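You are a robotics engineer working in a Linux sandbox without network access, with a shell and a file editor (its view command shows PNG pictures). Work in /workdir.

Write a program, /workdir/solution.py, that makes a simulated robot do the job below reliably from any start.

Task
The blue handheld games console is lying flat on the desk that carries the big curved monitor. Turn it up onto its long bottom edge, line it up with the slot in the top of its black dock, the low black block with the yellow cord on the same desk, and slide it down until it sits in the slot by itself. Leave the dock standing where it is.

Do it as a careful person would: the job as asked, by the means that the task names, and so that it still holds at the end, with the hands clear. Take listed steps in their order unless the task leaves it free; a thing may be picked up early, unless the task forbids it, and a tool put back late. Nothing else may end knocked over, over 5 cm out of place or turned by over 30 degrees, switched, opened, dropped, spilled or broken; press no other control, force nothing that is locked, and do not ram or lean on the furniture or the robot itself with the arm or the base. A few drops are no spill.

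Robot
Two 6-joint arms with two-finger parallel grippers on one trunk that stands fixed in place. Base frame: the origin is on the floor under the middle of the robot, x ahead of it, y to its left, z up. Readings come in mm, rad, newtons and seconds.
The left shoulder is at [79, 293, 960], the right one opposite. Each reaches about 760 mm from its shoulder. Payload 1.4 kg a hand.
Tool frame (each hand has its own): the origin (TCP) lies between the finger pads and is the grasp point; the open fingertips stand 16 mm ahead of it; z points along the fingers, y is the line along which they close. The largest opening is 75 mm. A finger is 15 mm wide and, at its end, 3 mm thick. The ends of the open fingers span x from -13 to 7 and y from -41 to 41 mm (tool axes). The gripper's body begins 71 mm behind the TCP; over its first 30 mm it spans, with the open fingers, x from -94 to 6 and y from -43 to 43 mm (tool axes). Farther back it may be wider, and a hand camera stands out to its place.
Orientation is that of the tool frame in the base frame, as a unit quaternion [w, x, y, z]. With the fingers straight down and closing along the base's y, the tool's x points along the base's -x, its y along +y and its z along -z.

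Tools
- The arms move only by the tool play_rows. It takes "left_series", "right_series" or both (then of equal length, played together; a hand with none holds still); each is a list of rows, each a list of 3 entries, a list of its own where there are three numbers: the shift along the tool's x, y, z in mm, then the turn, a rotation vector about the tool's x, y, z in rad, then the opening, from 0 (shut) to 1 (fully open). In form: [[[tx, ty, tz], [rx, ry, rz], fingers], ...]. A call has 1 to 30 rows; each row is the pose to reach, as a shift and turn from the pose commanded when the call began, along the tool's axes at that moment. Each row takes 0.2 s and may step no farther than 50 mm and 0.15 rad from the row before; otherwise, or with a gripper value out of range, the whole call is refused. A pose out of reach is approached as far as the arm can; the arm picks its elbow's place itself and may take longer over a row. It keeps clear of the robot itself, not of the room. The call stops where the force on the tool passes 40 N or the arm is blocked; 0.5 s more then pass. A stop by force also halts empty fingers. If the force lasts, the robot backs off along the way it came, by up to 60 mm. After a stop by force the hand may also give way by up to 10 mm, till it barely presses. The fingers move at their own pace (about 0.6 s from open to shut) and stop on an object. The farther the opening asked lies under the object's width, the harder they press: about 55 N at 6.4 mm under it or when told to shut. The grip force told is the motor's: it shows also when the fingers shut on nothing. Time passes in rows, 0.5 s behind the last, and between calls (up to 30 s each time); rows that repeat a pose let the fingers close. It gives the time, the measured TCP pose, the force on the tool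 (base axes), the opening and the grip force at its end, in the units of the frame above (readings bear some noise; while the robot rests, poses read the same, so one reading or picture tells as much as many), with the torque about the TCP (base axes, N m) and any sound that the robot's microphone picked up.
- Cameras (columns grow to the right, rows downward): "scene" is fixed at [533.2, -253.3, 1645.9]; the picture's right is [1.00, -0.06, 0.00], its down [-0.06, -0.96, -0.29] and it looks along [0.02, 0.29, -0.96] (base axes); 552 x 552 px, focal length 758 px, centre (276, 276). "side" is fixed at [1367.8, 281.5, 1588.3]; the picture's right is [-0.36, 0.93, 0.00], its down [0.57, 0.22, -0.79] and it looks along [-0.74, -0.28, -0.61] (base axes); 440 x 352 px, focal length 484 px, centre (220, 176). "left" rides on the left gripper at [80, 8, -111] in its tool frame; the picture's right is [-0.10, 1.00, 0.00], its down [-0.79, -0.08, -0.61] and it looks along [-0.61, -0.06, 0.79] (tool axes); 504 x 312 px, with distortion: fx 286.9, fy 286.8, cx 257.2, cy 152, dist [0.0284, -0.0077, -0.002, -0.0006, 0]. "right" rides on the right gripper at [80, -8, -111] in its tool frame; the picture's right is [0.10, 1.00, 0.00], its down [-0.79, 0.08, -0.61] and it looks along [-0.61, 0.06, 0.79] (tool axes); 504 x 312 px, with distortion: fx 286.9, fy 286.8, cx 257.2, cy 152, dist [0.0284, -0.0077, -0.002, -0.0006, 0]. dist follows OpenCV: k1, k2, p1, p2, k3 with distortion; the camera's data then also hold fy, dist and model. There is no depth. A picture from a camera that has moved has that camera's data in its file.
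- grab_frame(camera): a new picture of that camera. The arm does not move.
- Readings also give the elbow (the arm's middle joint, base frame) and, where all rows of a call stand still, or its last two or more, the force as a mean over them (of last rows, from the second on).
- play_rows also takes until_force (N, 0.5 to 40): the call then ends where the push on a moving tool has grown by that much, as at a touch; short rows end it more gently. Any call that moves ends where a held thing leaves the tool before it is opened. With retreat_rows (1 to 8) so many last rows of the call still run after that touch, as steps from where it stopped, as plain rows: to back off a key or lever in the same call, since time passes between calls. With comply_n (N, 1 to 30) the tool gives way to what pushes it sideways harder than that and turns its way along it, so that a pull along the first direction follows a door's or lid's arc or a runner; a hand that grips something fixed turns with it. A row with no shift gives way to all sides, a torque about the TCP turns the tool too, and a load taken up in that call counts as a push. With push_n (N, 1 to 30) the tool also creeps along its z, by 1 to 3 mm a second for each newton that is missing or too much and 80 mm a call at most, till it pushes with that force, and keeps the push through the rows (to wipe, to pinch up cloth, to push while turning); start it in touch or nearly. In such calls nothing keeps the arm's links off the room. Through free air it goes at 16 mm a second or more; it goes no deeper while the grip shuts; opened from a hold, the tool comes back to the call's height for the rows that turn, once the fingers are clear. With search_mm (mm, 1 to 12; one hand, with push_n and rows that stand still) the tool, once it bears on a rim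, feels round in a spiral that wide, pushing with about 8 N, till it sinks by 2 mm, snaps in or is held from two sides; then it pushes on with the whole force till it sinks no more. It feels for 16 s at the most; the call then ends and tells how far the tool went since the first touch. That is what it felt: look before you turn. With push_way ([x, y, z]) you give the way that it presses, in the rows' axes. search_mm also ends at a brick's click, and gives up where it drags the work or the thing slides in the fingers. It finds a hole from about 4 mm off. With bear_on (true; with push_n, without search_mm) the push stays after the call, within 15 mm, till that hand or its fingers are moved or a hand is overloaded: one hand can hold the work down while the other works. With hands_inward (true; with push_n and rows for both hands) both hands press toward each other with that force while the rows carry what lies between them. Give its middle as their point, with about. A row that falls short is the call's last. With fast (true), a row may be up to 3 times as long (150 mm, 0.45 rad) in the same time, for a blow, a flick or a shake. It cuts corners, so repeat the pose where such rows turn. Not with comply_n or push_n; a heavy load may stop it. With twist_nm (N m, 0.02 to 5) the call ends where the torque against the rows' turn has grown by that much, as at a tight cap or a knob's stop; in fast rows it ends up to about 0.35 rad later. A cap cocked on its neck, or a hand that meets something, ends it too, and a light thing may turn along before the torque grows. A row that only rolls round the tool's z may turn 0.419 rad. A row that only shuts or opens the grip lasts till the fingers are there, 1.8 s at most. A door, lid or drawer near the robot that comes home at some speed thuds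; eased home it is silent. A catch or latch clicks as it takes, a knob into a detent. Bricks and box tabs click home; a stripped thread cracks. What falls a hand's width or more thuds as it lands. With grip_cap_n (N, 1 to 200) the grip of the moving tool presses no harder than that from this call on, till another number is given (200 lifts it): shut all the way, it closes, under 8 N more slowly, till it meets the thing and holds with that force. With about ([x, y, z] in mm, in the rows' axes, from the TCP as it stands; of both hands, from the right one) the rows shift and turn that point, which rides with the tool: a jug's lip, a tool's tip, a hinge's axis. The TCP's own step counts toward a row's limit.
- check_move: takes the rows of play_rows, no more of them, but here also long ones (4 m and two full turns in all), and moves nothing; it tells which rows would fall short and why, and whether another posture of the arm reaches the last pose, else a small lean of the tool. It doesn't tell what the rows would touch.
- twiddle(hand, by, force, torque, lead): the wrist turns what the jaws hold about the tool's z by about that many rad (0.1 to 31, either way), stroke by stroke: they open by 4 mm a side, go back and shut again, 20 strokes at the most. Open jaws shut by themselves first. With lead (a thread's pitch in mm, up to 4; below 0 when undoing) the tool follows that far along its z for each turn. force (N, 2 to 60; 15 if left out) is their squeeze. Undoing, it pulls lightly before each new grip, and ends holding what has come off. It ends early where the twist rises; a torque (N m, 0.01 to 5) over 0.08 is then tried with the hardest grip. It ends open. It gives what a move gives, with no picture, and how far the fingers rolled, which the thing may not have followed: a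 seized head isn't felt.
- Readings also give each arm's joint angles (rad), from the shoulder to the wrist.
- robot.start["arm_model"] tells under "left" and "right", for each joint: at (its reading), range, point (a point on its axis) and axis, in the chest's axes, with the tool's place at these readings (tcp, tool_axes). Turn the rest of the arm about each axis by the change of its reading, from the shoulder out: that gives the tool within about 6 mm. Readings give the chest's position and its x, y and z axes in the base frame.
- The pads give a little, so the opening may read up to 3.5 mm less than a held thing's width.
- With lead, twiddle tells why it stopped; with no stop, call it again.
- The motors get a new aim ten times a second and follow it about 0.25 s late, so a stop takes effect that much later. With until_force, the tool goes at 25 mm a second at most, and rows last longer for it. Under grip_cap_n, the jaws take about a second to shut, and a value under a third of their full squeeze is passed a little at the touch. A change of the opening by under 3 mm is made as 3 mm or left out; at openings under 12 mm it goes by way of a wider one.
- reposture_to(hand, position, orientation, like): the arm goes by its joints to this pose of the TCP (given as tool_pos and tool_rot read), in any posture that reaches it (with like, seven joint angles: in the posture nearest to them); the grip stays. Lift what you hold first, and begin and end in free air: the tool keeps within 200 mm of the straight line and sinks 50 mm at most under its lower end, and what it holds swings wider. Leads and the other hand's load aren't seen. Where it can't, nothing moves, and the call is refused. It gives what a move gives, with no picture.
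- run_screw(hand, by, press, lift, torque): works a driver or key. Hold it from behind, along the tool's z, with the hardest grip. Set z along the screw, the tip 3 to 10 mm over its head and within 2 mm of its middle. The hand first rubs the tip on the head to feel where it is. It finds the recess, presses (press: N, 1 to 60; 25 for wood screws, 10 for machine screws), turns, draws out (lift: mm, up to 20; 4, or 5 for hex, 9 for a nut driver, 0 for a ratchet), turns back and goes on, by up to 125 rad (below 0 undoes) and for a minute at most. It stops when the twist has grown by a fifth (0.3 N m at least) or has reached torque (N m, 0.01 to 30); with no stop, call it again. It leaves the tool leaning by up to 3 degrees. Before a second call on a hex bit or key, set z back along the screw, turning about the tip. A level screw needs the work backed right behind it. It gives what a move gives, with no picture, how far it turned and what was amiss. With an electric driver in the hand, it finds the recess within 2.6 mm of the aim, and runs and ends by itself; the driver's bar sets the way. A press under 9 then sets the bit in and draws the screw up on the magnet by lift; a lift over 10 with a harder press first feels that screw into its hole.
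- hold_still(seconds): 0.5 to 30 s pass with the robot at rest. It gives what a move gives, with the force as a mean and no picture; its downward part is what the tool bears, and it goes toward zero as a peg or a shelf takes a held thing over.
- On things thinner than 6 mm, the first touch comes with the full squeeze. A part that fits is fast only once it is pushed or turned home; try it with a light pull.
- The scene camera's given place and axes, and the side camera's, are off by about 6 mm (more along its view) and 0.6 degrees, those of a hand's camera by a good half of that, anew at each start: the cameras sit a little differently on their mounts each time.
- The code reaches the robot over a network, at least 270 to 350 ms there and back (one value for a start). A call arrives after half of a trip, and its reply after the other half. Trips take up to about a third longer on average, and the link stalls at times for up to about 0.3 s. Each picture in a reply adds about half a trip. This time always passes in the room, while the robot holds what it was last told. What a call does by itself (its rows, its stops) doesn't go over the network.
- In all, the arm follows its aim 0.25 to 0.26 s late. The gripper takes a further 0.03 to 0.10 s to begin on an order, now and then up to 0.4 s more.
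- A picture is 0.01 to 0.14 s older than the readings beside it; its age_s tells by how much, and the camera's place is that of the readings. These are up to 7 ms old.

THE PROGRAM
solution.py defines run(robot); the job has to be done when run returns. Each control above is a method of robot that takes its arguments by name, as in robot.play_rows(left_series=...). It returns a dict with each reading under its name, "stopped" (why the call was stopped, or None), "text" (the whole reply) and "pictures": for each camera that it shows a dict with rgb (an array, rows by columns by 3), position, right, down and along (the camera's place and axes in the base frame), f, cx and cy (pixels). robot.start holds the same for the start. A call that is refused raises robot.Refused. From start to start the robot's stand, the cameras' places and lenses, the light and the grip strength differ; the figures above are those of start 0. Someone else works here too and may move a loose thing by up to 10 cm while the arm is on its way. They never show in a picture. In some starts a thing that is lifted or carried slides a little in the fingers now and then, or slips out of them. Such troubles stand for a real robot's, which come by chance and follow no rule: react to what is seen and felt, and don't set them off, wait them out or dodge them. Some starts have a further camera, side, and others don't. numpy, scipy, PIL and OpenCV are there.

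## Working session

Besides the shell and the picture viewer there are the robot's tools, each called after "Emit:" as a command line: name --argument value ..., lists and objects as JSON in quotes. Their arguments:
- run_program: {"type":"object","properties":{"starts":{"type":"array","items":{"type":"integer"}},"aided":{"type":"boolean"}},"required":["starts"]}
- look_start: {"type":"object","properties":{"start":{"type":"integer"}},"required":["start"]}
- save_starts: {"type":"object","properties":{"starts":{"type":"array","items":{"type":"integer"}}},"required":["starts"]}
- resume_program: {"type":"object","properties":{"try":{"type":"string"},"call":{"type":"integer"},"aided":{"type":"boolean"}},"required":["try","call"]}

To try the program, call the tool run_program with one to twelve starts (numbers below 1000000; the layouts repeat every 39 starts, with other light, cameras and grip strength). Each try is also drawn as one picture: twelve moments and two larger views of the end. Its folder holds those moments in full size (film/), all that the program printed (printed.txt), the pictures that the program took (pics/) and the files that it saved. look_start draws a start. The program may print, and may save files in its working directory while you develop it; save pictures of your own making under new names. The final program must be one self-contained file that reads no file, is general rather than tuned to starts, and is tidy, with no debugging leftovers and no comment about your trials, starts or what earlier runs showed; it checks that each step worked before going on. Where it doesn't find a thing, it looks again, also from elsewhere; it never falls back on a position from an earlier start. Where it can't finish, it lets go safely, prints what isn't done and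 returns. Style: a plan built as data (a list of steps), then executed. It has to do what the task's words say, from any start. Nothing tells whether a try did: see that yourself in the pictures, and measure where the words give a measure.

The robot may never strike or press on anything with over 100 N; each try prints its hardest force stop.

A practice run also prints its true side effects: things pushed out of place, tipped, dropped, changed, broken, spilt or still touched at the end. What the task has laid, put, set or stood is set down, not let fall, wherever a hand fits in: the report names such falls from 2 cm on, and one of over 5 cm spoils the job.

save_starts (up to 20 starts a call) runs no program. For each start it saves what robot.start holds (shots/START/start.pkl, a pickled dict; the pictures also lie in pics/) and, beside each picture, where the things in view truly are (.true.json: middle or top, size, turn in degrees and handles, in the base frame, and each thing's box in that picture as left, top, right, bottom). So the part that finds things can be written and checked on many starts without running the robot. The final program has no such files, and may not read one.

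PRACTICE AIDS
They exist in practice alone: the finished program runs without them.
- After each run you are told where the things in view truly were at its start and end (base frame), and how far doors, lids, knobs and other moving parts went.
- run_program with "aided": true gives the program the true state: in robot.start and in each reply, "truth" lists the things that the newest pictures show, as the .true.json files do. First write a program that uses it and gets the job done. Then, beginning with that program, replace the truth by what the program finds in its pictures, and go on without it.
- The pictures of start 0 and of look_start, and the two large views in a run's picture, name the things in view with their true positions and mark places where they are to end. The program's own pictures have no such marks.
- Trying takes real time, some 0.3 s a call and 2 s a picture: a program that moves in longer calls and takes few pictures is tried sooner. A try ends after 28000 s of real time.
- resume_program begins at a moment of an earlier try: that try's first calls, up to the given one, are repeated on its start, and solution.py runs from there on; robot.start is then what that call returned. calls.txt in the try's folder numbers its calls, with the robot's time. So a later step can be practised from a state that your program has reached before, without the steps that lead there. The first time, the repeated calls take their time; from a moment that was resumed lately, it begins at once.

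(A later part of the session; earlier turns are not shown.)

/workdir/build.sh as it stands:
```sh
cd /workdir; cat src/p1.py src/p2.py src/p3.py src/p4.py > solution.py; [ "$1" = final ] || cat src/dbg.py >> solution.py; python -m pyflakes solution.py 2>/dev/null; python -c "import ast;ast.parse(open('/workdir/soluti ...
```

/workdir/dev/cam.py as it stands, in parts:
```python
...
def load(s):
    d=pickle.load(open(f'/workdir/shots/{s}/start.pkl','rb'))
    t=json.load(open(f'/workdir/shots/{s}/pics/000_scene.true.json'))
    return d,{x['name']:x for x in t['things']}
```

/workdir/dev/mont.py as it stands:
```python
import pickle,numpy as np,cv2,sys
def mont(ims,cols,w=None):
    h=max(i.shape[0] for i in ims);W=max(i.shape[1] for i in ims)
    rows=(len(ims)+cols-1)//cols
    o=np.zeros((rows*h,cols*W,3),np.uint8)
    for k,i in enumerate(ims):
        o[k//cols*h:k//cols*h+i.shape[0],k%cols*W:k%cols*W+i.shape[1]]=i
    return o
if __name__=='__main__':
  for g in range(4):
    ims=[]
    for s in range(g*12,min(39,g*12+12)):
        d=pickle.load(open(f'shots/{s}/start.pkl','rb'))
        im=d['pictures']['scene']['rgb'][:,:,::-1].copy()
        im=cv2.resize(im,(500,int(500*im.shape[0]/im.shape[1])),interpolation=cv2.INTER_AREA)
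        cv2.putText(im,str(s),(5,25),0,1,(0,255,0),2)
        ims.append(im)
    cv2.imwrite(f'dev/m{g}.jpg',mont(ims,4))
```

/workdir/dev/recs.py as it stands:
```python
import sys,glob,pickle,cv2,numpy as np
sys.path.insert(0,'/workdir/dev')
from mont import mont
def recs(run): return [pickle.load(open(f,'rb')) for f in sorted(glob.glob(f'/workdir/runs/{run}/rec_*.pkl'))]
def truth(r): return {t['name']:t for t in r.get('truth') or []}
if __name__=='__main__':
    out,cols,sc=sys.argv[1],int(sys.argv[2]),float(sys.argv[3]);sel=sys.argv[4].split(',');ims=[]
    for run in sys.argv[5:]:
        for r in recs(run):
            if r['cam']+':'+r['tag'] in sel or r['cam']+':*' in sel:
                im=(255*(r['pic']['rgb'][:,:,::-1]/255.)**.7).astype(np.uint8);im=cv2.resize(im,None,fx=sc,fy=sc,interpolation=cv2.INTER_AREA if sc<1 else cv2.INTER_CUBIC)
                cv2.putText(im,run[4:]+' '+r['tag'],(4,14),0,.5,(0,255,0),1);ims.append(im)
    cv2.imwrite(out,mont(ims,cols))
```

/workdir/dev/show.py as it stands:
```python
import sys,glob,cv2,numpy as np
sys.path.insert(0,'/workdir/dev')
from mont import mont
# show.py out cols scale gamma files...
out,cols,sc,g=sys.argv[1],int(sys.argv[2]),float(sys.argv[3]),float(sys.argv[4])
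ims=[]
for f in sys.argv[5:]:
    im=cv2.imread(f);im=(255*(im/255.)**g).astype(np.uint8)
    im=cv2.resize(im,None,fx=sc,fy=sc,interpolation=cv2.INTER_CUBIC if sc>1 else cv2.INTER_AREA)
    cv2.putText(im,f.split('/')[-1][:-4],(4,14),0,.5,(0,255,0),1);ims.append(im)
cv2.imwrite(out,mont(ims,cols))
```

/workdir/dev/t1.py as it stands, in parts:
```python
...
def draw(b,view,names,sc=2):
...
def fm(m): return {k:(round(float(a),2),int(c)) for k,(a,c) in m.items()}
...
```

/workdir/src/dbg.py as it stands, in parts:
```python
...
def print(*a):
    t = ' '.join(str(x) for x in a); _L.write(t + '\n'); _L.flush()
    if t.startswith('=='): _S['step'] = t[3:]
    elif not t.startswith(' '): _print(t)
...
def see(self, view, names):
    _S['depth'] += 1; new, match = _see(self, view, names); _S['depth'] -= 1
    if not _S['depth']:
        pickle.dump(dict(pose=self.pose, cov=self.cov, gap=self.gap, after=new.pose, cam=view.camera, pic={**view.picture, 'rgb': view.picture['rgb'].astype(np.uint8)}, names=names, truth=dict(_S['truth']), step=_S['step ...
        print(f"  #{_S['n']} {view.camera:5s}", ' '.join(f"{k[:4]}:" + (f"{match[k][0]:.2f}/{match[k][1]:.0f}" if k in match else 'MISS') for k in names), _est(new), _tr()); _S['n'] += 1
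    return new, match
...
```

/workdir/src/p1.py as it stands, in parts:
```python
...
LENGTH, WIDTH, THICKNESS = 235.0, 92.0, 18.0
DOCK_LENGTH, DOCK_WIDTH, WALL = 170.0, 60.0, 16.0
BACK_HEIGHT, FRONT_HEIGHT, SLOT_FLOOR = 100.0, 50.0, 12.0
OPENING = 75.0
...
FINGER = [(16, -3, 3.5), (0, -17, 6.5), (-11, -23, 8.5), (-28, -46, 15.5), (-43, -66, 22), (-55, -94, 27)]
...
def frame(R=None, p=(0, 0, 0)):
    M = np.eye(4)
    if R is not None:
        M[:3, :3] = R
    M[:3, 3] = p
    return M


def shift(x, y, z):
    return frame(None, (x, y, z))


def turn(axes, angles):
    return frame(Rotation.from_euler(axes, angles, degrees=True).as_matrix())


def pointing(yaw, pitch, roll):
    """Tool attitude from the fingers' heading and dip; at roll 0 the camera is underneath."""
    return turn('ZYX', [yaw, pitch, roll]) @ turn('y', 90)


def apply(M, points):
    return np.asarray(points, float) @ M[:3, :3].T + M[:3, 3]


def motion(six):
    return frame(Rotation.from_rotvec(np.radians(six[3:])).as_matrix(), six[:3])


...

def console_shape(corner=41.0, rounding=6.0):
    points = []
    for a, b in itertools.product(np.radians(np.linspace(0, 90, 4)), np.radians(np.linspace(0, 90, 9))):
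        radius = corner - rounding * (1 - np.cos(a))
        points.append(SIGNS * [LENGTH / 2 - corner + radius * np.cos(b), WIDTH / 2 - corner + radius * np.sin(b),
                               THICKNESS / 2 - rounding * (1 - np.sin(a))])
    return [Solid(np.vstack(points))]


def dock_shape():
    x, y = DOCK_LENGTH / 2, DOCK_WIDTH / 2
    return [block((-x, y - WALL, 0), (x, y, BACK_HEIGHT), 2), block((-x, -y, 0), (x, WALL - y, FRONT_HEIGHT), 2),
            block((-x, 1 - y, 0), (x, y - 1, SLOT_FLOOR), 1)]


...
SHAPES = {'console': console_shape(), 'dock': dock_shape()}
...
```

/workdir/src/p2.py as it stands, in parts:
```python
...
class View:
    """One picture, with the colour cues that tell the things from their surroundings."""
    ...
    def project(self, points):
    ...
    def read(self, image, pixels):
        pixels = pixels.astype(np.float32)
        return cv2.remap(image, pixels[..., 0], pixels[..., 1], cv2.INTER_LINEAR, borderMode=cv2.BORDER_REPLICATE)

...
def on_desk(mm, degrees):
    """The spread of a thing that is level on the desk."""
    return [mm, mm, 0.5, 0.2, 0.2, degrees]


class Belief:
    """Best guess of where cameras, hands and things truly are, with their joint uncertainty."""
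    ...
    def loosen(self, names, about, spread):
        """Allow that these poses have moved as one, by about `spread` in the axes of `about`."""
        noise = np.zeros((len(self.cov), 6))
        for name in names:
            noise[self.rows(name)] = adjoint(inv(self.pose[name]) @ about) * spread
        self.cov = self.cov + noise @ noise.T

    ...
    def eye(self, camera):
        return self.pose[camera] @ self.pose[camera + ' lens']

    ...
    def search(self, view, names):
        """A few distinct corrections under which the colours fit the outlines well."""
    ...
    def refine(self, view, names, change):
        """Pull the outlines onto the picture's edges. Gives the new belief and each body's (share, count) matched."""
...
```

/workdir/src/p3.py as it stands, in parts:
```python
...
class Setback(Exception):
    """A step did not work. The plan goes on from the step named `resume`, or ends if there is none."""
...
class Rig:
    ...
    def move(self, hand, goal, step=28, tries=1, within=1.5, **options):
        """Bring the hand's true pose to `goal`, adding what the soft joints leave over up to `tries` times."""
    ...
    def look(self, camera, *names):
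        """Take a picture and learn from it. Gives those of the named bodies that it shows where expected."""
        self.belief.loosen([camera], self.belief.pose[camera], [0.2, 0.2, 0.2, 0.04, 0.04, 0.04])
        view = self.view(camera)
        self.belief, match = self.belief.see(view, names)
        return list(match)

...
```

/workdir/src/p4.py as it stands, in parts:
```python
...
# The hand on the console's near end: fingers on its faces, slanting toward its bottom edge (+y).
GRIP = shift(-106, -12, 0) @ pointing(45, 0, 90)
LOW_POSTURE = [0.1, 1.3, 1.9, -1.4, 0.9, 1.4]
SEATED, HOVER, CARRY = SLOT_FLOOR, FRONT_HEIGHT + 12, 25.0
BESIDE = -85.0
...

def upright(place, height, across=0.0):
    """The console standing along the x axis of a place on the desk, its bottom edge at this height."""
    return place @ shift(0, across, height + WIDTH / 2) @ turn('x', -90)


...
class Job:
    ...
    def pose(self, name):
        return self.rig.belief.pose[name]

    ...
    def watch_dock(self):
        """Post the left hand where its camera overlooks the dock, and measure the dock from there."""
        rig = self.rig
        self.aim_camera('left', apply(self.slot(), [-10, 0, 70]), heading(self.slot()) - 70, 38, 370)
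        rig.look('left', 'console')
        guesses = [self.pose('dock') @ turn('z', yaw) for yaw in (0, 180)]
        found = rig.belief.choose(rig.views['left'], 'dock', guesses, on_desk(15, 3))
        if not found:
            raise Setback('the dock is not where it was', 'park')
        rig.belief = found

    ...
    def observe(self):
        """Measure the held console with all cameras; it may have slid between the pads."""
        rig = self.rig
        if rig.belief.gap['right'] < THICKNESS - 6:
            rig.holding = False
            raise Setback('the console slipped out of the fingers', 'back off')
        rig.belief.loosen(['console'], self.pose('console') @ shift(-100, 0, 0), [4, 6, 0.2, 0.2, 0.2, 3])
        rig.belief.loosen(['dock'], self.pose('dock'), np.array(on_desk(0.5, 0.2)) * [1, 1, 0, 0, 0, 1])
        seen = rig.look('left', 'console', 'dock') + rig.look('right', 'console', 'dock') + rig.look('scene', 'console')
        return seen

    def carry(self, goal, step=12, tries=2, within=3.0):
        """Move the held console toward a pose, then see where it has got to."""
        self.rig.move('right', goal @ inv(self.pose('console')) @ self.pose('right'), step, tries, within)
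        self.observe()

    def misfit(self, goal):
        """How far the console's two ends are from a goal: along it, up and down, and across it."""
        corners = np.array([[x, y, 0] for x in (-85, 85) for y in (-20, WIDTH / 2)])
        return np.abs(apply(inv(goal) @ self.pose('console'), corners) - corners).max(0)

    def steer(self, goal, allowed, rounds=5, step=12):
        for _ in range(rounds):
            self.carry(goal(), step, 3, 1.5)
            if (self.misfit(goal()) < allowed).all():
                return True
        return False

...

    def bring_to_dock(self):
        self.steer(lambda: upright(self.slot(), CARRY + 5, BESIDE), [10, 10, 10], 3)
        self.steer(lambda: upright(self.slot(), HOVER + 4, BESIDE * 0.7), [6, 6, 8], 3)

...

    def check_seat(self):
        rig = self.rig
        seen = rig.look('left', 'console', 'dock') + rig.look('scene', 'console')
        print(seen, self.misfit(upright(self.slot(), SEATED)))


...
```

```bash
cd /workdir/dev; cat > j2.py <<'E'
from t1 import *
import glob
from scipy.optimize import least_squares
JO=[0,1,3,4,5,6]
def fk(model,q):
    M,h=np.eye(4),[]
    for j,x in zip(JO,q):
        a,p=np.array(model['axis'][j]),np.array(model['point'][j]);h.append((M[:3,:3]@a,apply(M,p)))
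        R=Rotation.from_rotvec(a*(x-model['at'][j])).as_matrix();M=M@frame(R,p-R@p)
    M=M@frame(np.array(model['tool_axes']).T,model['tcp'])
    return M,np.array([np.r_[np.cross(a,M[:3,3]-p),a] for a,p in h]).T
def data(run):
    model,mv=pickle.load(open(f'{run}/moves.pkl','rb'));model=model['right'];out=[];q0=None
    for m in mv:
        if m['hand']!='right':continue
        q=np.array(m['right_joint angles'])[JO];M,J=fk(model,q);aim=m['before']@motion(m['six'])
        e=np.linalg.solve(J,np.r_[aim[:3,3]-m['after'][:3,3],Rotation.from_matrix(aim[:3,:3]@m['after'][:3,:3].T).as_rotvec()])
        c=(M@inv(shift(-106,-12,0)@pointing(45,0,90)))[:3,3]-M[:3,3]
        lev=J.T@np.r_[[0,0,1e-3],np.cross(c,[0,0,1e-3])]
        if q0 is not None: out.append(dict(dq=q-q0,e=e,step=m['step'],n=norm(m['six'][:3]),lev=lev,hold=m['holding']))
        q0=q
    return out
if __name__=='__main__':
  np.set_printoptions(precision=0,formatter={'float':lambda x:f'{x:5.1f}'})
  for run in sorted(glob.glob('/workdir/runs/009_start*')):
    o=data(run);i0=[i for i,x in enumerate(o) if x['step'].startswith('bring')][0];i1=[i for i,x in enumerate(o) if x['step'].startswith('let')][0]
    res=[]
    for j in range(6):
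        best=[]
        for d in np.arange(0,.04,.001):
          for ph0 in(-d,0,d):
            ph=ph0;err=[]
            for x in o[i0:i1-2]:
                c=x['dq'][j]+x['e'][j];new=np.clip(ph+c,-d,d)
                if x['n']<50: err.append(new-ph-x['e'][j])
                ph=np.clip(ph+x['e'][j],-d,d) if abs(x['dq'][j])<.003 else d*np.sign(x['dq'][j])
            best.append((np.sqrt(np.mean(np.square(err))),d))
        res.append((min(best)[1],min(best)[0],best[0][0]))
    r=np.array(res).T*1000;print(run[-6:],'delta',r[0],'rms',r[1],'raw',r[2]);print('       release',o[i1]['dq']*1000,'lever',o[i1]['lev']*100)
  for x in o[i0:i1+2]: print(x['step'][:6],'cmd',(x['dq']+x['e'])*1000,'dq',x['dq']*1000)
E
python j2.py
```

```text
start0 delta [  2.0  11.0  10.0  17.0   1.0   5.0] rms [  1.4   4.6   6.2   7.7   1.9   2.9] raw [  1.7   7.6  10.7  12.4   2.2   4.1]
       release [  2.0  -2.0   0.0 -50.0   3.0   0.0] lever [  0.0 -68.7 -47.9 -26.4   2.2  -0.1]
start3 delta [  1.0  16.0   9.0  12.0   3.0   8.0] rms [  1.0   4.0   7.6   8.1   3.3   2.8] raw [  1.3   9.4  11.4  11.7   3.6   4.8]
       release [ -2.0  -2.0  -2.0 -13.0   5.0  -2.0] lever [  0.0 -71.4 -48.5 -25.5   3.1  -0.1]
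start4 delta [  0.0  14.0   9.0  10.0   5.0   7.0] rms [  1.4   3.2   5.4   6.5   2.4   2.9] raw [  1.4   8.1   8.7   9.8   3.7   3.3]
       release [ -2.0   0.0 -21.0 -65.0   4.0   0.0] lever [  0.0 -69.9 -49.6 -27.2   1.3  -0.1]
start5 delta [  0.0   9.0   9.0  12.0   5.0   5.0] rms [  1.0   4.2  14.0  10.9   2.7   3.1] raw [  1.0   8.0  16.0  16.1   4.3   4.7]
       release [  0.0   1.0 -14.0   2.0   7.0   0.0] lever [  0.0 -73.9 -49.0 -24.5   4.7  -0.1]
start6 delta [  1.0  15.0  21.0   6.0   6.0   5.0] rms [  1.4   3.4   6.5   5.2   2.6   3.6] raw [  1.6  11.4  10.8   7.7   4.2   4.9]
       release [  0.0   0.0   2.0 -12.0   2.0  -3.0] lever [  0.0 -67.0 -46.3 -25.0   3.8  -0.0]
start7 delta [  2.0  15.0   6.0   6.0   4.0   3.0] rms [  1.3   4.3   9.1   7.9   1.7   3.4] raw [  1.5  10.7  10.9   9.9   2.8   4.4]
       release [ -2.0   2.0   0.0   4.0   5.0  -2.0] lever [  0.0 -70.3 -47.2 -24.4   4.1   0.1]
start8 delta [  2.0  13.0   6.0   7.0   5.0   6.0] rms [  1.3   3.0   5.3   5.4   2.9   3.0] raw [  1.9   6.8   8.7   8.9   5.1   3.8]
       release [  1.0   0.0   0.0 -16.0  14.0   0.0] lever [  0.0 -68.4 -47.5 -25.9   2.0   0.0]
start9 delta [  1.0  15.0   9.0   4.0   4.0   4.0] rms [  1.2   5.3  11.7   9.3   1.4   3.2] raw [  1.2  10.3  14.2  10.3   3.1   4.4]
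       release [ -1.0  -2.0  -1.0 -13.0  11.0  -3.0] lever [  0.0 -73.8 -49.1 -24.7   4.6   0.0]
bring  cmd [ -7.5 212.4 -415.8  95.8 -346.3 -392.3] dq [ -5.0 211.0 -421.0 114.0 -313.0 -389.0]
bring  cmd [ -2.1   1.9   5.4 -18.0 -33.0  -1.7] dq [ -2.0   3.0  -1.0 -11.0 -33.0  -2.0]
bring  cmd [ 44.2 -52.6 -40.6  74.8  35.8  24.6] dq [ 42.0 -26.0 -14.0  58.0  28.0  12.0]
bring  cmd [  1.5 -21.6 -30.3  16.3   8.2  13.0] dq [  0.0 -31.0 -19.0  16.0   7.0  11.0]
bring  cmd [  2.9   8.9 -14.1   4.5   2.9   2.5] dq [  2.0   0.0 -16.0   7.0   2.0   1.0]
bring  cmd [  3.1   6.0  10.5 -11.2   0.2   6.8] dq [  3.0   0.0   0.0  -6.0   1.0  11.0]
bring  cmd [ -0.6   8.7   8.1  -3.5   0.6  -4.7] dq [  0.0   2.0   0.0   0.0   2.0   0.0]
bring  cmd [ -0.9   5.5   8.8  -4.4  -3.8  -5.8] dq [  0.0   0.0   7.0  -5.0  -2.0  -7.0]
bring  cmd [  0.4   8.1  -7.3  11.5   0.3   6.3] dq [  0.0   5.0   0.0   2.0   0.0   2.0]
line i cmd [ 77.8  70.4 -137.7  80.8  53.7  55.3] dq [ 77.0  71.0 -131.0  72.0  51.0  43.0]
line i cmd [  0.5  -0.6  -4.4   5.4   3.5  12.4] dq [  0.0  13.0 -30.0  26.0   3.0  11.0]
line i cmd [ -0.2 -12.2  21.5 -17.0   3.3   0.3] dq [  0.0   0.0  19.0 -19.0   4.0  10.0]
line i cmd [  1.9 -20.7  17.0  -5.0  -1.7  -5.9] dq [  2.0  -2.0  13.0  -4.0   2.0  -1.0]
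line i cmd [ -0.7 -19.8   4.5   0.3  -8.7  -4.7] dq [  0.0 -28.0  24.0  -7.0  -4.0  -7.0]
line i cmd [ -0.0   7.5 -17.4   4.0  -2.5   2.6] dq [  0.0   0.0  -7.0   5.0   0.0   1.0]
line i cmd [ 24.2  39.5 -57.8  18.0  15.6  17.6] dq [ 23.0  17.0 -77.0  26.0   7.0  11.0]
line i cmd [  0.7  27.4   7.7  -1.0   8.2   5.8] dq [  0.0  37.0   0.0   2.0   5.0   5.0]
line i cmd [  1.0 -13.4  16.9  -7.4   3.8   0.4] dq [  1.0   0.0  -1.0   2.0   6.0   0.0]
slide  cmd [ -1.5   6.0  48.9 -57.6  -3.3   4.6] dq [  0.0   3.0  19.0 -38.0   0.0   3.0]
slide  cmd [ -0.8   5.7  23.4 -15.9  -3.1   2.2] dq [  0.0   9.0  36.0 -30.0   0.0   4.0]
slide  cmd [  0.3  -2.9 -12.7  16.4  -3.4  -4.4] dq [ -3.0  -2.0  -1.0   9.0  -4.0  -2.0]
slide  cmd [ -0.5  -7.0  -3.9   0.2   1.1  -3.6] dq [  3.0   0.0  -2.0   1.0  -2.0  -3.0]
slide  cmd [ -2.8  -7.5   0.1  -1.6   7.0   0.3] dq [ -3.0   0.0  -4.0   4.0   2.0   0.0]
slide  cmd [ -1.8  -8.0   5.9  -7.1  -0.1  -1.8] dq [  0.0   0.0   0.0  -5.0   2.0   0.0]
slide  cmd [  0.0  16.0  39.8 -64.0  -1.0   1.0] dq [  0.0   2.0  11.0 -34.0   2.0   1.0]
slide  cmd [  1.5  17.0  24.1 -26.4  -2.4  -0.3] dq [  2.0  23.0  10.0 -31.0   1.0   0.0]
slide  cmd [ -0.4  -6.1  14.4   5.5  -4.2   0.0] dq [ -2.0   0.0  20.0 -10.0  -3.0  -1.0]
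slide  cmd [ -0.8  26.2 -39.8  29.4   0.7   5.3] dq [  0.0  17.0 -25.0  21.0   2.0   1.0]
slide  cmd [ -0.0   7.6 -13.3   4.7  -2.0   4.9] dq [  0.0  13.0 -21.0  10.0  -2.0   6.0]
slide  cmd [  1.0  14.7   3.1 -11.6  -0.6   1.8] dq [  0.0  10.0  -7.0  -5.0   0.0   1.0]
slide  cmd [  0.5   4.3   8.7  -6.0   2.1   1.0] dq [  0.0   7.0  -9.0   0.0   0.0   0.0]
slide  cmd [  2.5   1.5   9.5  -0.7   5.3   1.9] dq [  2.0   4.0   2.0 -16.0   2.0   4.0]
slide  cmd [  2.0  -3.7  16.4   4.1   3.9  -2.2] dq [  1.0   0.0   5.0  -3.0   1.0   3.0]
let go cmd [ -1.1  -0.7  -1.4  -0.1  -1.1  -0.9] dq [ -1.0  -2.0  -1.0 -13.0  11.0  -3.0]
let go cmd [ 32.0 -243.6 439.5 -189.0  22.5  22.1] dq [ 31.0 -229.0 431.0 -220.0  26.0  19.0]
```

```bash
cd /workdir; for s in 5 7; do tail -12 runs/009_start$s/calls.txt | tr '\n' ';'; echo; grep -B4 -A6 '== let go' runs/009_start$s/log.txt | cut -c1-210| sed 's/  */ /g'; done; cp solution.py /tmp/sol_keep.py; cat src/p1.py src/p2.py src/p3.py > solution.py; cat >> solution.py <<'E'
np.set_printoptions(precision=1,suppress=True)
def run(robot):
    def show(tag):
        o=robot.grab_frame(camera='right');robot.grab_frame(camera='left');o=robot.grab_frame(camera='scene')
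        T={t['name']:t for t in o['truth']};c=T['handheld console'];d=T['console dock']
        print(tag,o['right_tool_pos'],o['right_finger_gap'],c['centre'],c['yaw'],c['tilt'],d['centre'],d['yaw'])
    show('before')
    for f in (.3,.42,.55):
        robot.play_rows(right_series=[[[0,0,0],[0,0,0],f]]*2);show(f)
E
```

```text
107 113.0 s grab_frame;108 113.6 s grab_frame;109 115.0 s play_rows;110 115.4 s grab_frame;111 116.0 s grab_frame;112 116.5 s grab_frame;113 118.2 s play_rows;114 120.2 s play_rows;115 120.6 s grab_frame;116 122.7 s play_rows;117 123.0 s grab_frame;118 123.6 s grab_frame;
 right to [539. 148.7 786.7] by 5 err [1.6 1.1 4.3] [ 0.3 -0.4 -0. ] F [-8.0, -9.1, 1.0] gap 17.6 57.7 t 115.0 
 #70 left cons:0.87/40 dock:0.60/76 EST [ 1.9 0.4 60.4] ypr [ 0.1 -0.1 -89.9] grip [2.3 6.2 0.6] [ 0.8 -2.3 -0.1] TRUE [ 3.1 -0.4 59. ] yaw 0 tilt 1 foot 11 dock [630.0, 188.0] 26.0
 #71 right cons:0.53/18 dock:0.71/75 EST [ 2.2 -0.1 59.9] ypr [ 0.1 -0.4 -89.9] grip [2.3 4.6 0.6] [ 0.8 -2.2 -0.1] TRUE [ 3.1 -0.4 59. ] yaw 0 tilt 1 foot 11 dock [630.0, 188.0] 26.0
 #72 scene cons:0.92/25 EST [ 2.3 -0.2 59.8] ypr [ 0.1 -0.4 -89.8] grip [2.2 4.6 0.6] [ 0.8 -2.2 -0.1] TRUE [ 3.1 -0.4 59. ] yaw 0 tilt 1 foot 11 dock [630.0, 188.0] 26.0
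== let go
 right to [540.6 149.8 791. ] by 0 err [3.3 1.3 4.7] [ 0.3 -0.7 -0.3] F [-6.2, -7.3, 1.6] gap 41.6 0.0 t 118.2 
 right to [499.2 128.7 805.7] by 51 err [ 3.5 5.1 -7.2] [ 1.1 -0.7 0.2] F [9.4, 9.3, -4.4] gap 41.6 0.0 t 120.2 
 #73 right cons:0.41/27 dock:0.49/43 EST [ 2.5 0.4 58. ] ypr [ 0.1 -0.6 -90.5] grip [-39.7 -4.4 -5.2] [ 1.7 -3. 1.1] TRUE [ 2.8 -1.1 58. ] yaw 1 tilt 0 foot 12 dock [631.0, 195.0] 22.0
 right to [480.4 66.7 838.5] by 81 err [-1.1 1.5 1.4] [ 0.3 -0.4 -0.7] F [4.3, 4.1, -0.6] gap 74.6 0.2 t 122.7 
== check the seat
 #74 left cons:0.47/33 dock:0.35/47 EST [ 2.3 -0. 57.8] ypr [ -0.2 -0.5 -90.4] grip [-89.1 -45.7 -54.2] [ 2. -3.7 1.4] TRUE [ 2.8 -1.1 58. ] yaw 1 tilt 0 foot 12 dock [631.0, 195.0] 22.0
111 117.4 s grab_frame;112 118.0 s grab_frame;113 119.5 s play_rows;114 119.8 s grab_frame;115 120.4 s grab_frame;116 121.0 s grab_frame;117 122.8 s play_rows;118 124.9 s play_rows;119 125.2 s grab_frame;120 127.3 s play_rows;121 127.6 s grab_frame;122 128.2 s grab_frame;
 right to [541.8 90.4 778.8] by 5 err [2.4 1.6 4.6] [ 0.7 -0.6 -0.1] F [0.6, 0.3, 0.2] gap 17.9 50.3 t 119.5 
 #72 left cons:0.89/45 dock:0.64/83 EST [ 3.1 0.3 60.1] ypr [ -0.1 -1. -89.6] grip [3.7 2.3 0.6] [ 0.7 -3.7 0.1] TRUE [ 4.5 -0. 59. ] yaw 0 tilt 1 foot 11 dock [628.0, 136.0] 27.0
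 #73 right cons:0.55/21 dock:0.75/85 EST [ 3.2 0.2 60. ] ypr [ -0.1 -1. -89.6] grip [3.5 2.3 0.6] [ 0.7 -3.8 0.1] TRUE [ 4.5 -0. 59. ] yaw 0 tilt 1 foot 11 dock [628.0, 136.0] 27.0
 #74 scene cons:0.88/22 EST [ 3.2 0.2 60. ] ypr [ -0.1 -1. -89.6] grip [3.5 2.3 0.6] [ 0.7 -3.8 0.1] TRUE [ 4.5 -0. 59. ] yaw 0 tilt 1 foot 11 dock [628.0, 136.0] 27.0
== let go
 right to [544.2 92. 783.4] by 0 err [ 0.6 -2.4 -0.4] [-0.4 0.1 -0.3] F [0.3, -0.4, -0.1] gap 40.6 0.0 t 122.8 
 right to [500.2 67.1 793.1] by 51 err [6.9 8.4 2. ] [-0.3 0.8 0.6] F [7.9, 6.1, -3.5] gap 40.6 0.0 t 124.9 
 #75 right cons:0.61/47 dock:0.64/60 EST [ 3. 0.7 58.7] ypr [ -0.3 -1.2 -91.2] grip [-37.5 -11.6 -4.1] [ 0.1 -2.4 0.5] TRUE [ 4.1 -0.7 58. ] yaw 1 tilt 0 foot 12 dock [627.0, 140.0] 24.0
 right to [485. 8.4 835.2] by 81 err [-1.1 1.7 1.7] [ 0.4 -0.4 -0.5] F [4.9, 4.5, -1.7] gap 74.9 0.1 t 127.3 
== check the seat
 #76 left cons:0.68/51 dock:0.34/45 EST [ 3.4 0.6 58.2] ypr [ -0.5 -1. -91.4] grip [-86.7 -53. -53.7] [ 0.3 -3. 1. ] TRUE [ 4.1 -0.7 58. ] yaw 1 tilt 0 foot 12 dock [627.0, 140.0] 24.0
```

Emit:
resume_program --try "009_start7" --call 116 --aided true

```text
start 7: the program crashed; ended at 123 s after 3 calls; force stops 0; side effects: handheld is still touched; console dock is still touched; picture: runs/010_start7/film.png
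truly, at the start (base frame, mm): handheld console middle [640.0, -116.0, 729.0], turned 0.0 degrees; console dock slot top [628.0, 135.0, 732.0], turned 28.0 degrees; console dock middle [628.0, 135.0, 770.0], turned 28.0 degrees; curved monitor power button middle [719.0, 39.0, 901.0], slid to -0.0 (shut 0.0, open 2.0)
truly, at the end (base frame, mm): handheld console middle [632.0, 138.0, 779.0], turned 27.0 degrees; console dock slot top [628.0, 136.0, 732.0], turned 27.0 degrees; console dock middle [628.0, 136.0, 770.0], turned 27.0 degrees; curved monitor power button middle [719.0, 39.0, 901.0], slid to -0.0 (shut 0.0, open 2.0); round marker middle [901.0, 225.0, 729.0], turned -60.0 degrees; coiled earphone lead middle [900.0, -70.0, 724.0], turned 117.0 degrees; round marker middle [941.0, 100.0, 729.0], turned -15.0 degrees
truly, parts that move: curved monitor power button slides from 0 (shut) to 2 (open) mm: -0 at the start, -0 to -0 on the way, -0 at the end
Traceback (most recent call last):
  File "solution.py", line 552, in run
    show('before')
    ~~~~^^^^^^^^^^
  File "solution.py", line 551, in show
    print(tag,o['right_tool_pos'],o['right_finger_gap'],c['centre'],c['yaw'],c['tilt'],d['centre'],d['yaw'])
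              ~^^^^^^^^^^^^^^^^^^
KeyError: 'right_tool_pos'
```

```bash
cd /workdir; sed -i "s/print(tag,o\['right_tool_pos'\],o\['right_finger_gap'\],/print(tag,/; s/robot.play_rows(right_series=\[\[\[0,0,0\],\[0,0,0\],f\]\]\*2);show(f)/o=robot.play_rows(right_series=[[[0,0,0],[0,0,0],f]]*2);show((o['right_tool_pos'],o['right_finger_gap']))/" solution.py; tail -8 solution.py
```

```text
def run(robot):
    def show(tag):
        o=robot.grab_frame(camera='right');robot.grab_frame(camera='left');o=robot.grab_frame(camera='scene')
        T={t['name']:t for t in o['truth']};c=T['handheld console'];d=T['console dock']
        print(tag,c['centre'],c['yaw'],c['tilt'],d['centre'],d['yaw'])
    show('before')
    for f in (.3,.42,.55):
        o=robot.play_rows(right_series=[[[0,0,0],[0,0,0],f]]*2);show((o['right_tool_pos'],o['right_finger_gap']))
```

Emit:
resume_program --try "009_start7" --call 116 --aided true

```text
start 7: the program ran to its end; ended at 132 s after 15 calls; force stops 0; side effects: console dock is still touched; picture: runs/011_start7/film.png
truly, at the start (base frame, mm): handheld console middle [640.0, -116.0, 729.0], turned 0.0 degrees; console dock slot top [628.0, 135.0, 732.0], turned 28.0 degrees; console dock middle [628.0, 135.0, 770.0], turned 28.0 degrees; curved monitor power button middle [719.0, 39.0, 901.0], slid to -0.0 (shut 0.0, open 2.0)
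truly, at the end (base frame, mm): handheld console middle [631.0, 140.0, 778.0], turned 25.0 degrees; console dock slot top [627.0, 140.0, 732.0], turned 24.0 degrees; console dock middle [627.0, 140.0, 770.0], turned 24.0 degrees; curved monitor power button middle [719.0, 39.0, 901.0], slid to -0.0 (shut 0.0, open 2.0); round marker middle [901.0, 225.0, 729.0], turned -60.0 degrees; coiled earphone lead middle [900.0, -70.0, 724.0], turned 117.0 degrees; round marker middle [941.0, 100.0, 729.0], turned -15.0 degrees
truly, parts that move: curved monitor power button slides from 0 (shut) to 2 (open) mm: -0 at the start, -0 to -0 on the way, -0 at the end
before [632.0, 138.0, 779.0] 27.0 1 [628.0, 136.0, 770.0] 27.0
([544.1, 90.8, 782.6], 22.7) [632.0, 139.0, 778.0] 26.0 0 [628.0, 138.0, 770.0] 26.0
([544.2, 90.4, 782.7], 31.7) [632.0, 139.0, 778.0] 26.0 0 [628.0, 138.0, 770.0] 26.0
([545.1, 89.6, 782.9], 41.6) [631.0, 140.0, 778.0] 25.0 0 [627.0, 140.0, 770.0] 24.0
```

```bash
cd /workdir; ls runs/011_start7/pics | tr '\n' ' '; python dev/show.py dev/a.jpg 2 1.9 0.5 $(ls runs/011_start7/pics/*right.png | sed -n '2p;$p') $(ls runs/011_start7/pics/*left.png | sed -n '2p;$p')
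```

```text
138_scene.json 138_scene.png 139_right.json 139_right.png 140_left.json 140_left.png 141_scene.json 141_scene.png 143_right.json 143_right.png 144_left.json 144_left.png 145_scene.json 145_scene.png 147_right.json 147_right.png 148_left.json 148_left.png 149_scene.json 149_scene.png 151_right.json 151_right.png 152_left.json 152_left.png 153_scene.json 153_scene.png 
```

View /workdir/dev/a.jpg

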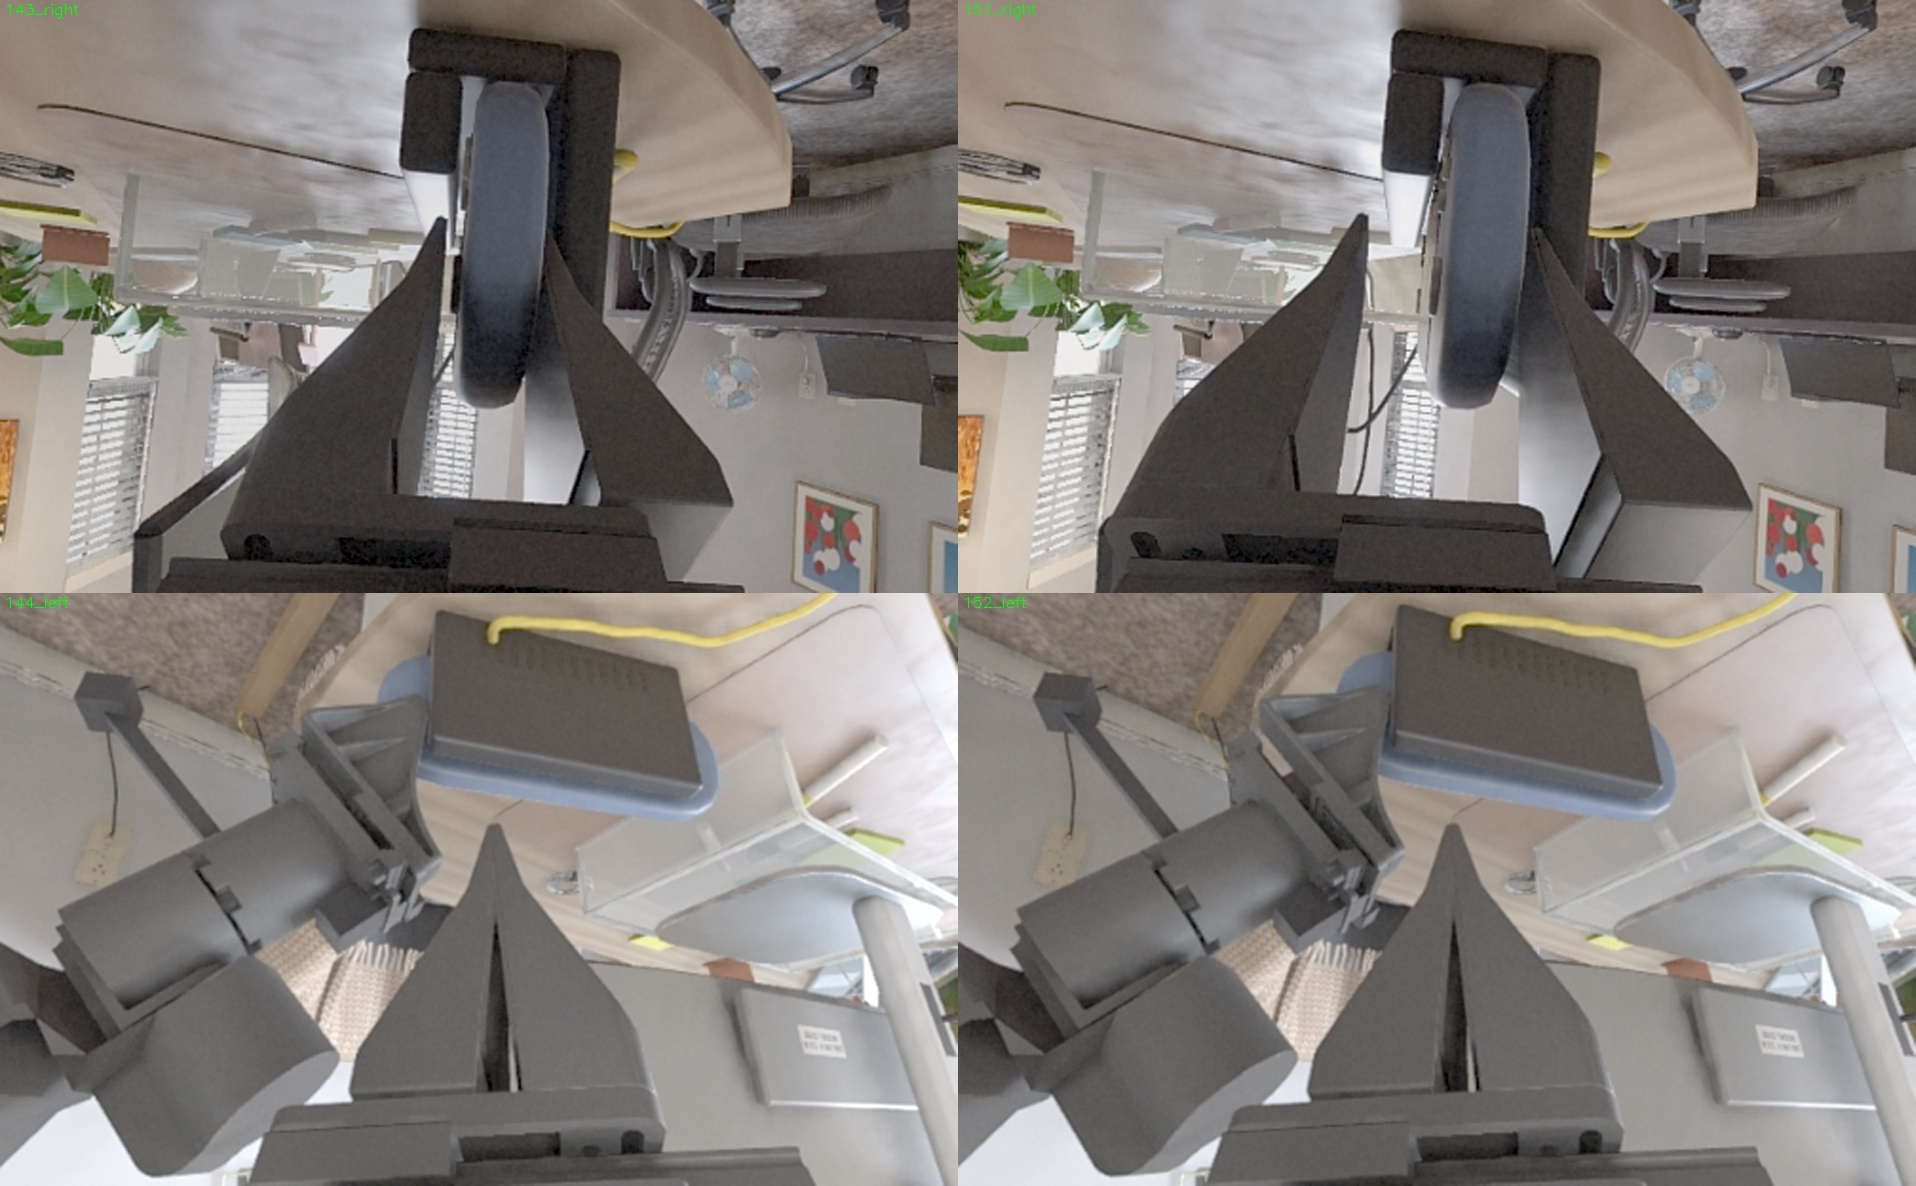

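```bash
cd /workdir/dev; cat > dumps.py <<'E'
from t1 import *
import glob,t1
def dumps(run,cam=None,step=None):
    for f in sorted(glob.glob(f'/workdir/runs/{run}/see_*.pkl')):
        d=pickle.load(open(f,'rb'));d['id']=f.split('/')[-2][4:]+'#'+f[-7:-4]
        if (cam is None or d['cam'] in cam) and (step is None or d['step'].startswith(step)): yield d
def bel(d,after=False):
    b=Belief();b.pose=d['after'] if after else d['pose'];b.cov=d['cov'];b.gap=d['gap'];return b
if __name__=='__main__':
    # dumps.py cols scale run:n,n,n ...   (REFIT=1 refits with the present code)
    import os;ims=[]
    for a in sys.argv[3:]:
        run,ns=a.split(':')
        for n in ns.split(','):
            d=pickle.load(open(f'/workdir/runs/{run}/see_{int(n):03d}.pkl','rb'));v=View(d['cam'],d['pic']);b=bel(d,True)
            if os.environ.get('REFIT'): b,m=bel(d).see(v,d['names']);print(run,n,fm(m))
            im=draw(b,v,d['names'],2)
            if d['cam']=='scene':
                c=(v.project(apply(inv(b.eye('scene')),b.pose['console'][:3,3]))*2).astype(int);im=cv2.copyMakeBorder(im,504,504,504,504,cv2.BORDER_CONSTANT);c=np.clip(c,0,1100);im=im[c[1]+192:c[1]+816,c[0]:c[0]+1008].copy()
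            im=cv2.resize(im,None,fx=float(sys.argv[2])/2,fy=float(sys.argv[2])/2,interpolation=cv2.INTER_AREA);cv2.putText(im,f"{run} {n} {d['step']}",(4,14),0,.5,(0,255,0),1);ims.append(im)
    cv2.imwrite('/workdir/dev/a.jpg',mont(ims,int(sys.argv[1])))
E
cat > c2.py <<'E'
from dumps import *
D=[(d,View(d['cam'],d['pic'])) for s in (0,3,4,6,8,9) for st in('bring','line') for d in dumps(f'009_start{s}',('right',),st)][::2]
def sc(D,name):
    r=[bel(d,True).refine(v,[name],np.zeros(48))[1].get(name,(0,0)) for d,v in D];return np.mean(r,0).round(3).tolist()
for hf in (36,38,40,42,44,46,50):
    t1.FRONT_HEIGHT=hf;SHAPES['dock']=dock_shape();print(hf,'%.3f %.1f'%tuple(sc(D,'dock')))
A={k:[(d,View(d['cam'],d['pic'])) for s in (0,3,4,6,8,9) for d in dumps(f'009_start{s}',(c,),st)] for k,(c,st) in dict(edge=('left','find the b'),app=('right','take'),sc=('scene','appr')).items()}
for rc,re in [(41,6),(39,6),(43,6),(45,6),(41,5),(41,7),(41,8),(43,7)]:
    SHAPES['console']=console_shape(rc,re);print(rc,re,{k:'%.3f'%sc(D,'console')[0] for k,D in A.items()})
E
python c2.py
```

```text
36 0.612 79.0
38 0.618 79.4
40 0.634 81.1
42 0.642 81.9
44 0.632 80.0
46 0.627 78.3
50 0.626 77.7
41 6 {'edge': '0.747', 'app': '0.769', 'sc': '0.931'}
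39 6 {'edge': '0.757', 'app': '0.775', 'sc': '0.912'}
43 6 {'edge': '0.716', 'app': '0.755', 'sc': '0.908'}
45 6 {'edge': '0.683', 'app': '0.747', 'sc': '0.856'}
41 5 {'edge': '0.745', 'app': '0.761', 'sc': '0.929'}
41 7 {'edge': '0.749', 'app': '0.768', 'sc': '0.929'}
41 8 {'edge': '0.748', 'app': '0.763', 'sc': '0.922'}
43 7 {'edge': '0.722', 'app': '0.755', 'sc': '0.901'}
```

```bash
cd /workdir/src; python - <<'E'
p='p1.py';s=open(p).read()
s=s.replace("100.0, 50.0, 12.0","100.0, 42.0, 12.0").replace("corner=41.0","corner=40.0");open(p,'w').write(s)
p='p4.py';s=open(p).read()
s=s.replace("shift(-106, -12, 0)","shift(-110, -12, 0)").replace("FRONT_HEIGHT + 12, 25.0","FRONT_HEIGHT + 14, 25.0")
s=s.replace("def upright(place, height, across=0.0):","def upright(place, height, across=0.0, along=0.0):").replace("shift(0, across, height + WIDTH / 2)","shift(along, across, height + WIDTH / 2)")
s=s.replace("[-10, 0, 70]","[-10, 0, 58]").replace("np.array(on_desk(0.5, 0.2)) * [1, 1, 0, 0, 0, 1]","[1.5, 1.5, 0, 0, 0, 0.7]")
old=s[s.index("    def bring_to_dock"):s.index("    def check_seat")]
new='''    def over_slot(self, height, across=0.0, clear=16.0):
        """The console along the slot, drawn back as far as keeps the fingers clear of the dock's end."""
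        tips = [(flank, 0, z) for z, flank, _ in FINGER[:3]]
        lead = apply(inv(self.pose('console')) @ self.pose('right'), tips)[:, 0].max()
        return upright(self.slot(), height, across, min(-DOCK_LENGTH / 2 - clear - lead, -2))

    def bring_to_dock(self):
        self.steer(lambda: self.over_slot(CARRY + 5, BESIDE), [10, 10, 10], 3)
        self.steer(lambda: self.over_slot(HOVER + 6, BESIDE * 0.7), [8, 7, 8], 3)

    def line_up(self):
        self.steer(lambda: self.over_slot(HOVER + 4, -10, 22), [8, 8, 8], 2)
        if not self.steer(lambda: self.over_slot(HOVER - 2, 0, 22), [5, 5, 2.2], 6, 8):
            raise Setback('the console would not line up with the slot')

    def slide_down(self):
        for height in (FRONT_HEIGHT - 4, 24):
            self.steer(lambda: self.over_slot(height, 0, 22), [6, 6, 2.5], 3, 5)
        self.steer(lambda: self.over_slot(SEATED + 5, 0, 14), [2.5, 4, 2.5], 4, 5)
        for _ in range(4):
            self.carry(self.over_slot(SEATED - 5, 0, 16) @ turn('z', 1), 3, 1)
            if self.misfit(upright(self.slot(), SEATED))[1] < 2.5:
                break

    def let_go(self):
        rig, slot = self.rig, self.slot()
        rig.holding = False
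        rig.move('right', slot @ shift(-6, 0, -6) @ inv(slot) @ self.pose('right'), 4, opening=0.36)
        rig.move('right', slot @ shift(-45, 0, 0) @ inv(slot) @ self.pose('right'), 8)
        rig.belief.loosen(['console'], self.pose('console'), [2, 3, 3, 4, 1, 1])
        rig.look('right', 'console', 'dock')
        rig.move('right', slot @ shift(-50, -50, 40) @ inv(slot) @ self.pose('right'), 20, opening=1.0)

'''
s=s.replace(old,new).replace("print(seen, self.misfit(upright(self.slot(), SEATED)))","print(seen, self.misfit(upright(self.slot(), SEATED)))")
open(p,'w').write(s)
E
sh ../build.sh; cat > /workdir/dev/summ.py <<'E'
import sys,glob,re,numpy as np
# one line per run: dock displacement by phase, largest grip offset, misses
for run in sorted(glob.glob(f'/workdir/runs/{sys.argv[1]}_start*'),key=lambda r:int(r.split('start')[1])):
    L=open(run+'/log.txt').read().splitlines();step='';d0=None;dk={};g=[];miss=0;err=[];last='';stops=0;t=0;notes=[]
    for l in L:
        if l.startswith('=='): step=l[3:]
        elif not l.startswith(' '): notes.append(l[:70])
        m=re.search(r'dock \[(.*?), (.*?)\] (\S+)$',l)
        if m:
            d=np.array([float(x) for x in m.groups()]);d0=d if d0 is None else d0;dk[step[:5]]=(round(float(np.linalg.norm((d-d0)[:2]))),round(float((d-d0)[2])))
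        if step[:4] in('turn','brin','line','slid') and l.startswith('  #'):
            miss+=l.count('cons:MISS')
            if ' scene ' in l or 'scene' in l[:14]:
                f=lambda k:np.array(re.search(k+r' \[(.*?)\]',l).group(1).split(),float)
                g.append(np.r_[f('grip')[:2],float(re.search(r'grip \[.*?\] \[(.*?)\]',l).group(1).split()[1])])
                if 'TRUE' in l and step[:4] in('line','slid'): err.append(f('EST')-f('TRUE'))
        if 'TRUE' in l: last=l[l.index('TRUE')+5:l.rindex(' dock')]
        if 'force' in l and 'stopped' in l: stops+=1
        m=re.search(r' t (\d+)',l); t=m.group(1) if m else t
    g=np.array(g) if g else np.zeros((1,3));e=np.abs(err).max(0).round(1) if err else ''
    print(run.split('start')[1].rjust(4),'t',t,'dock',{k:v for k,v in dk.items() if v!=(0,0)},'grip',g[0].round(),g[-1].round(),'miss',miss,'err',e,'|',re.sub(' +',' ',last),*[n for n in notes if not n.startswith('[')])
E
```

```text
(no output)
```

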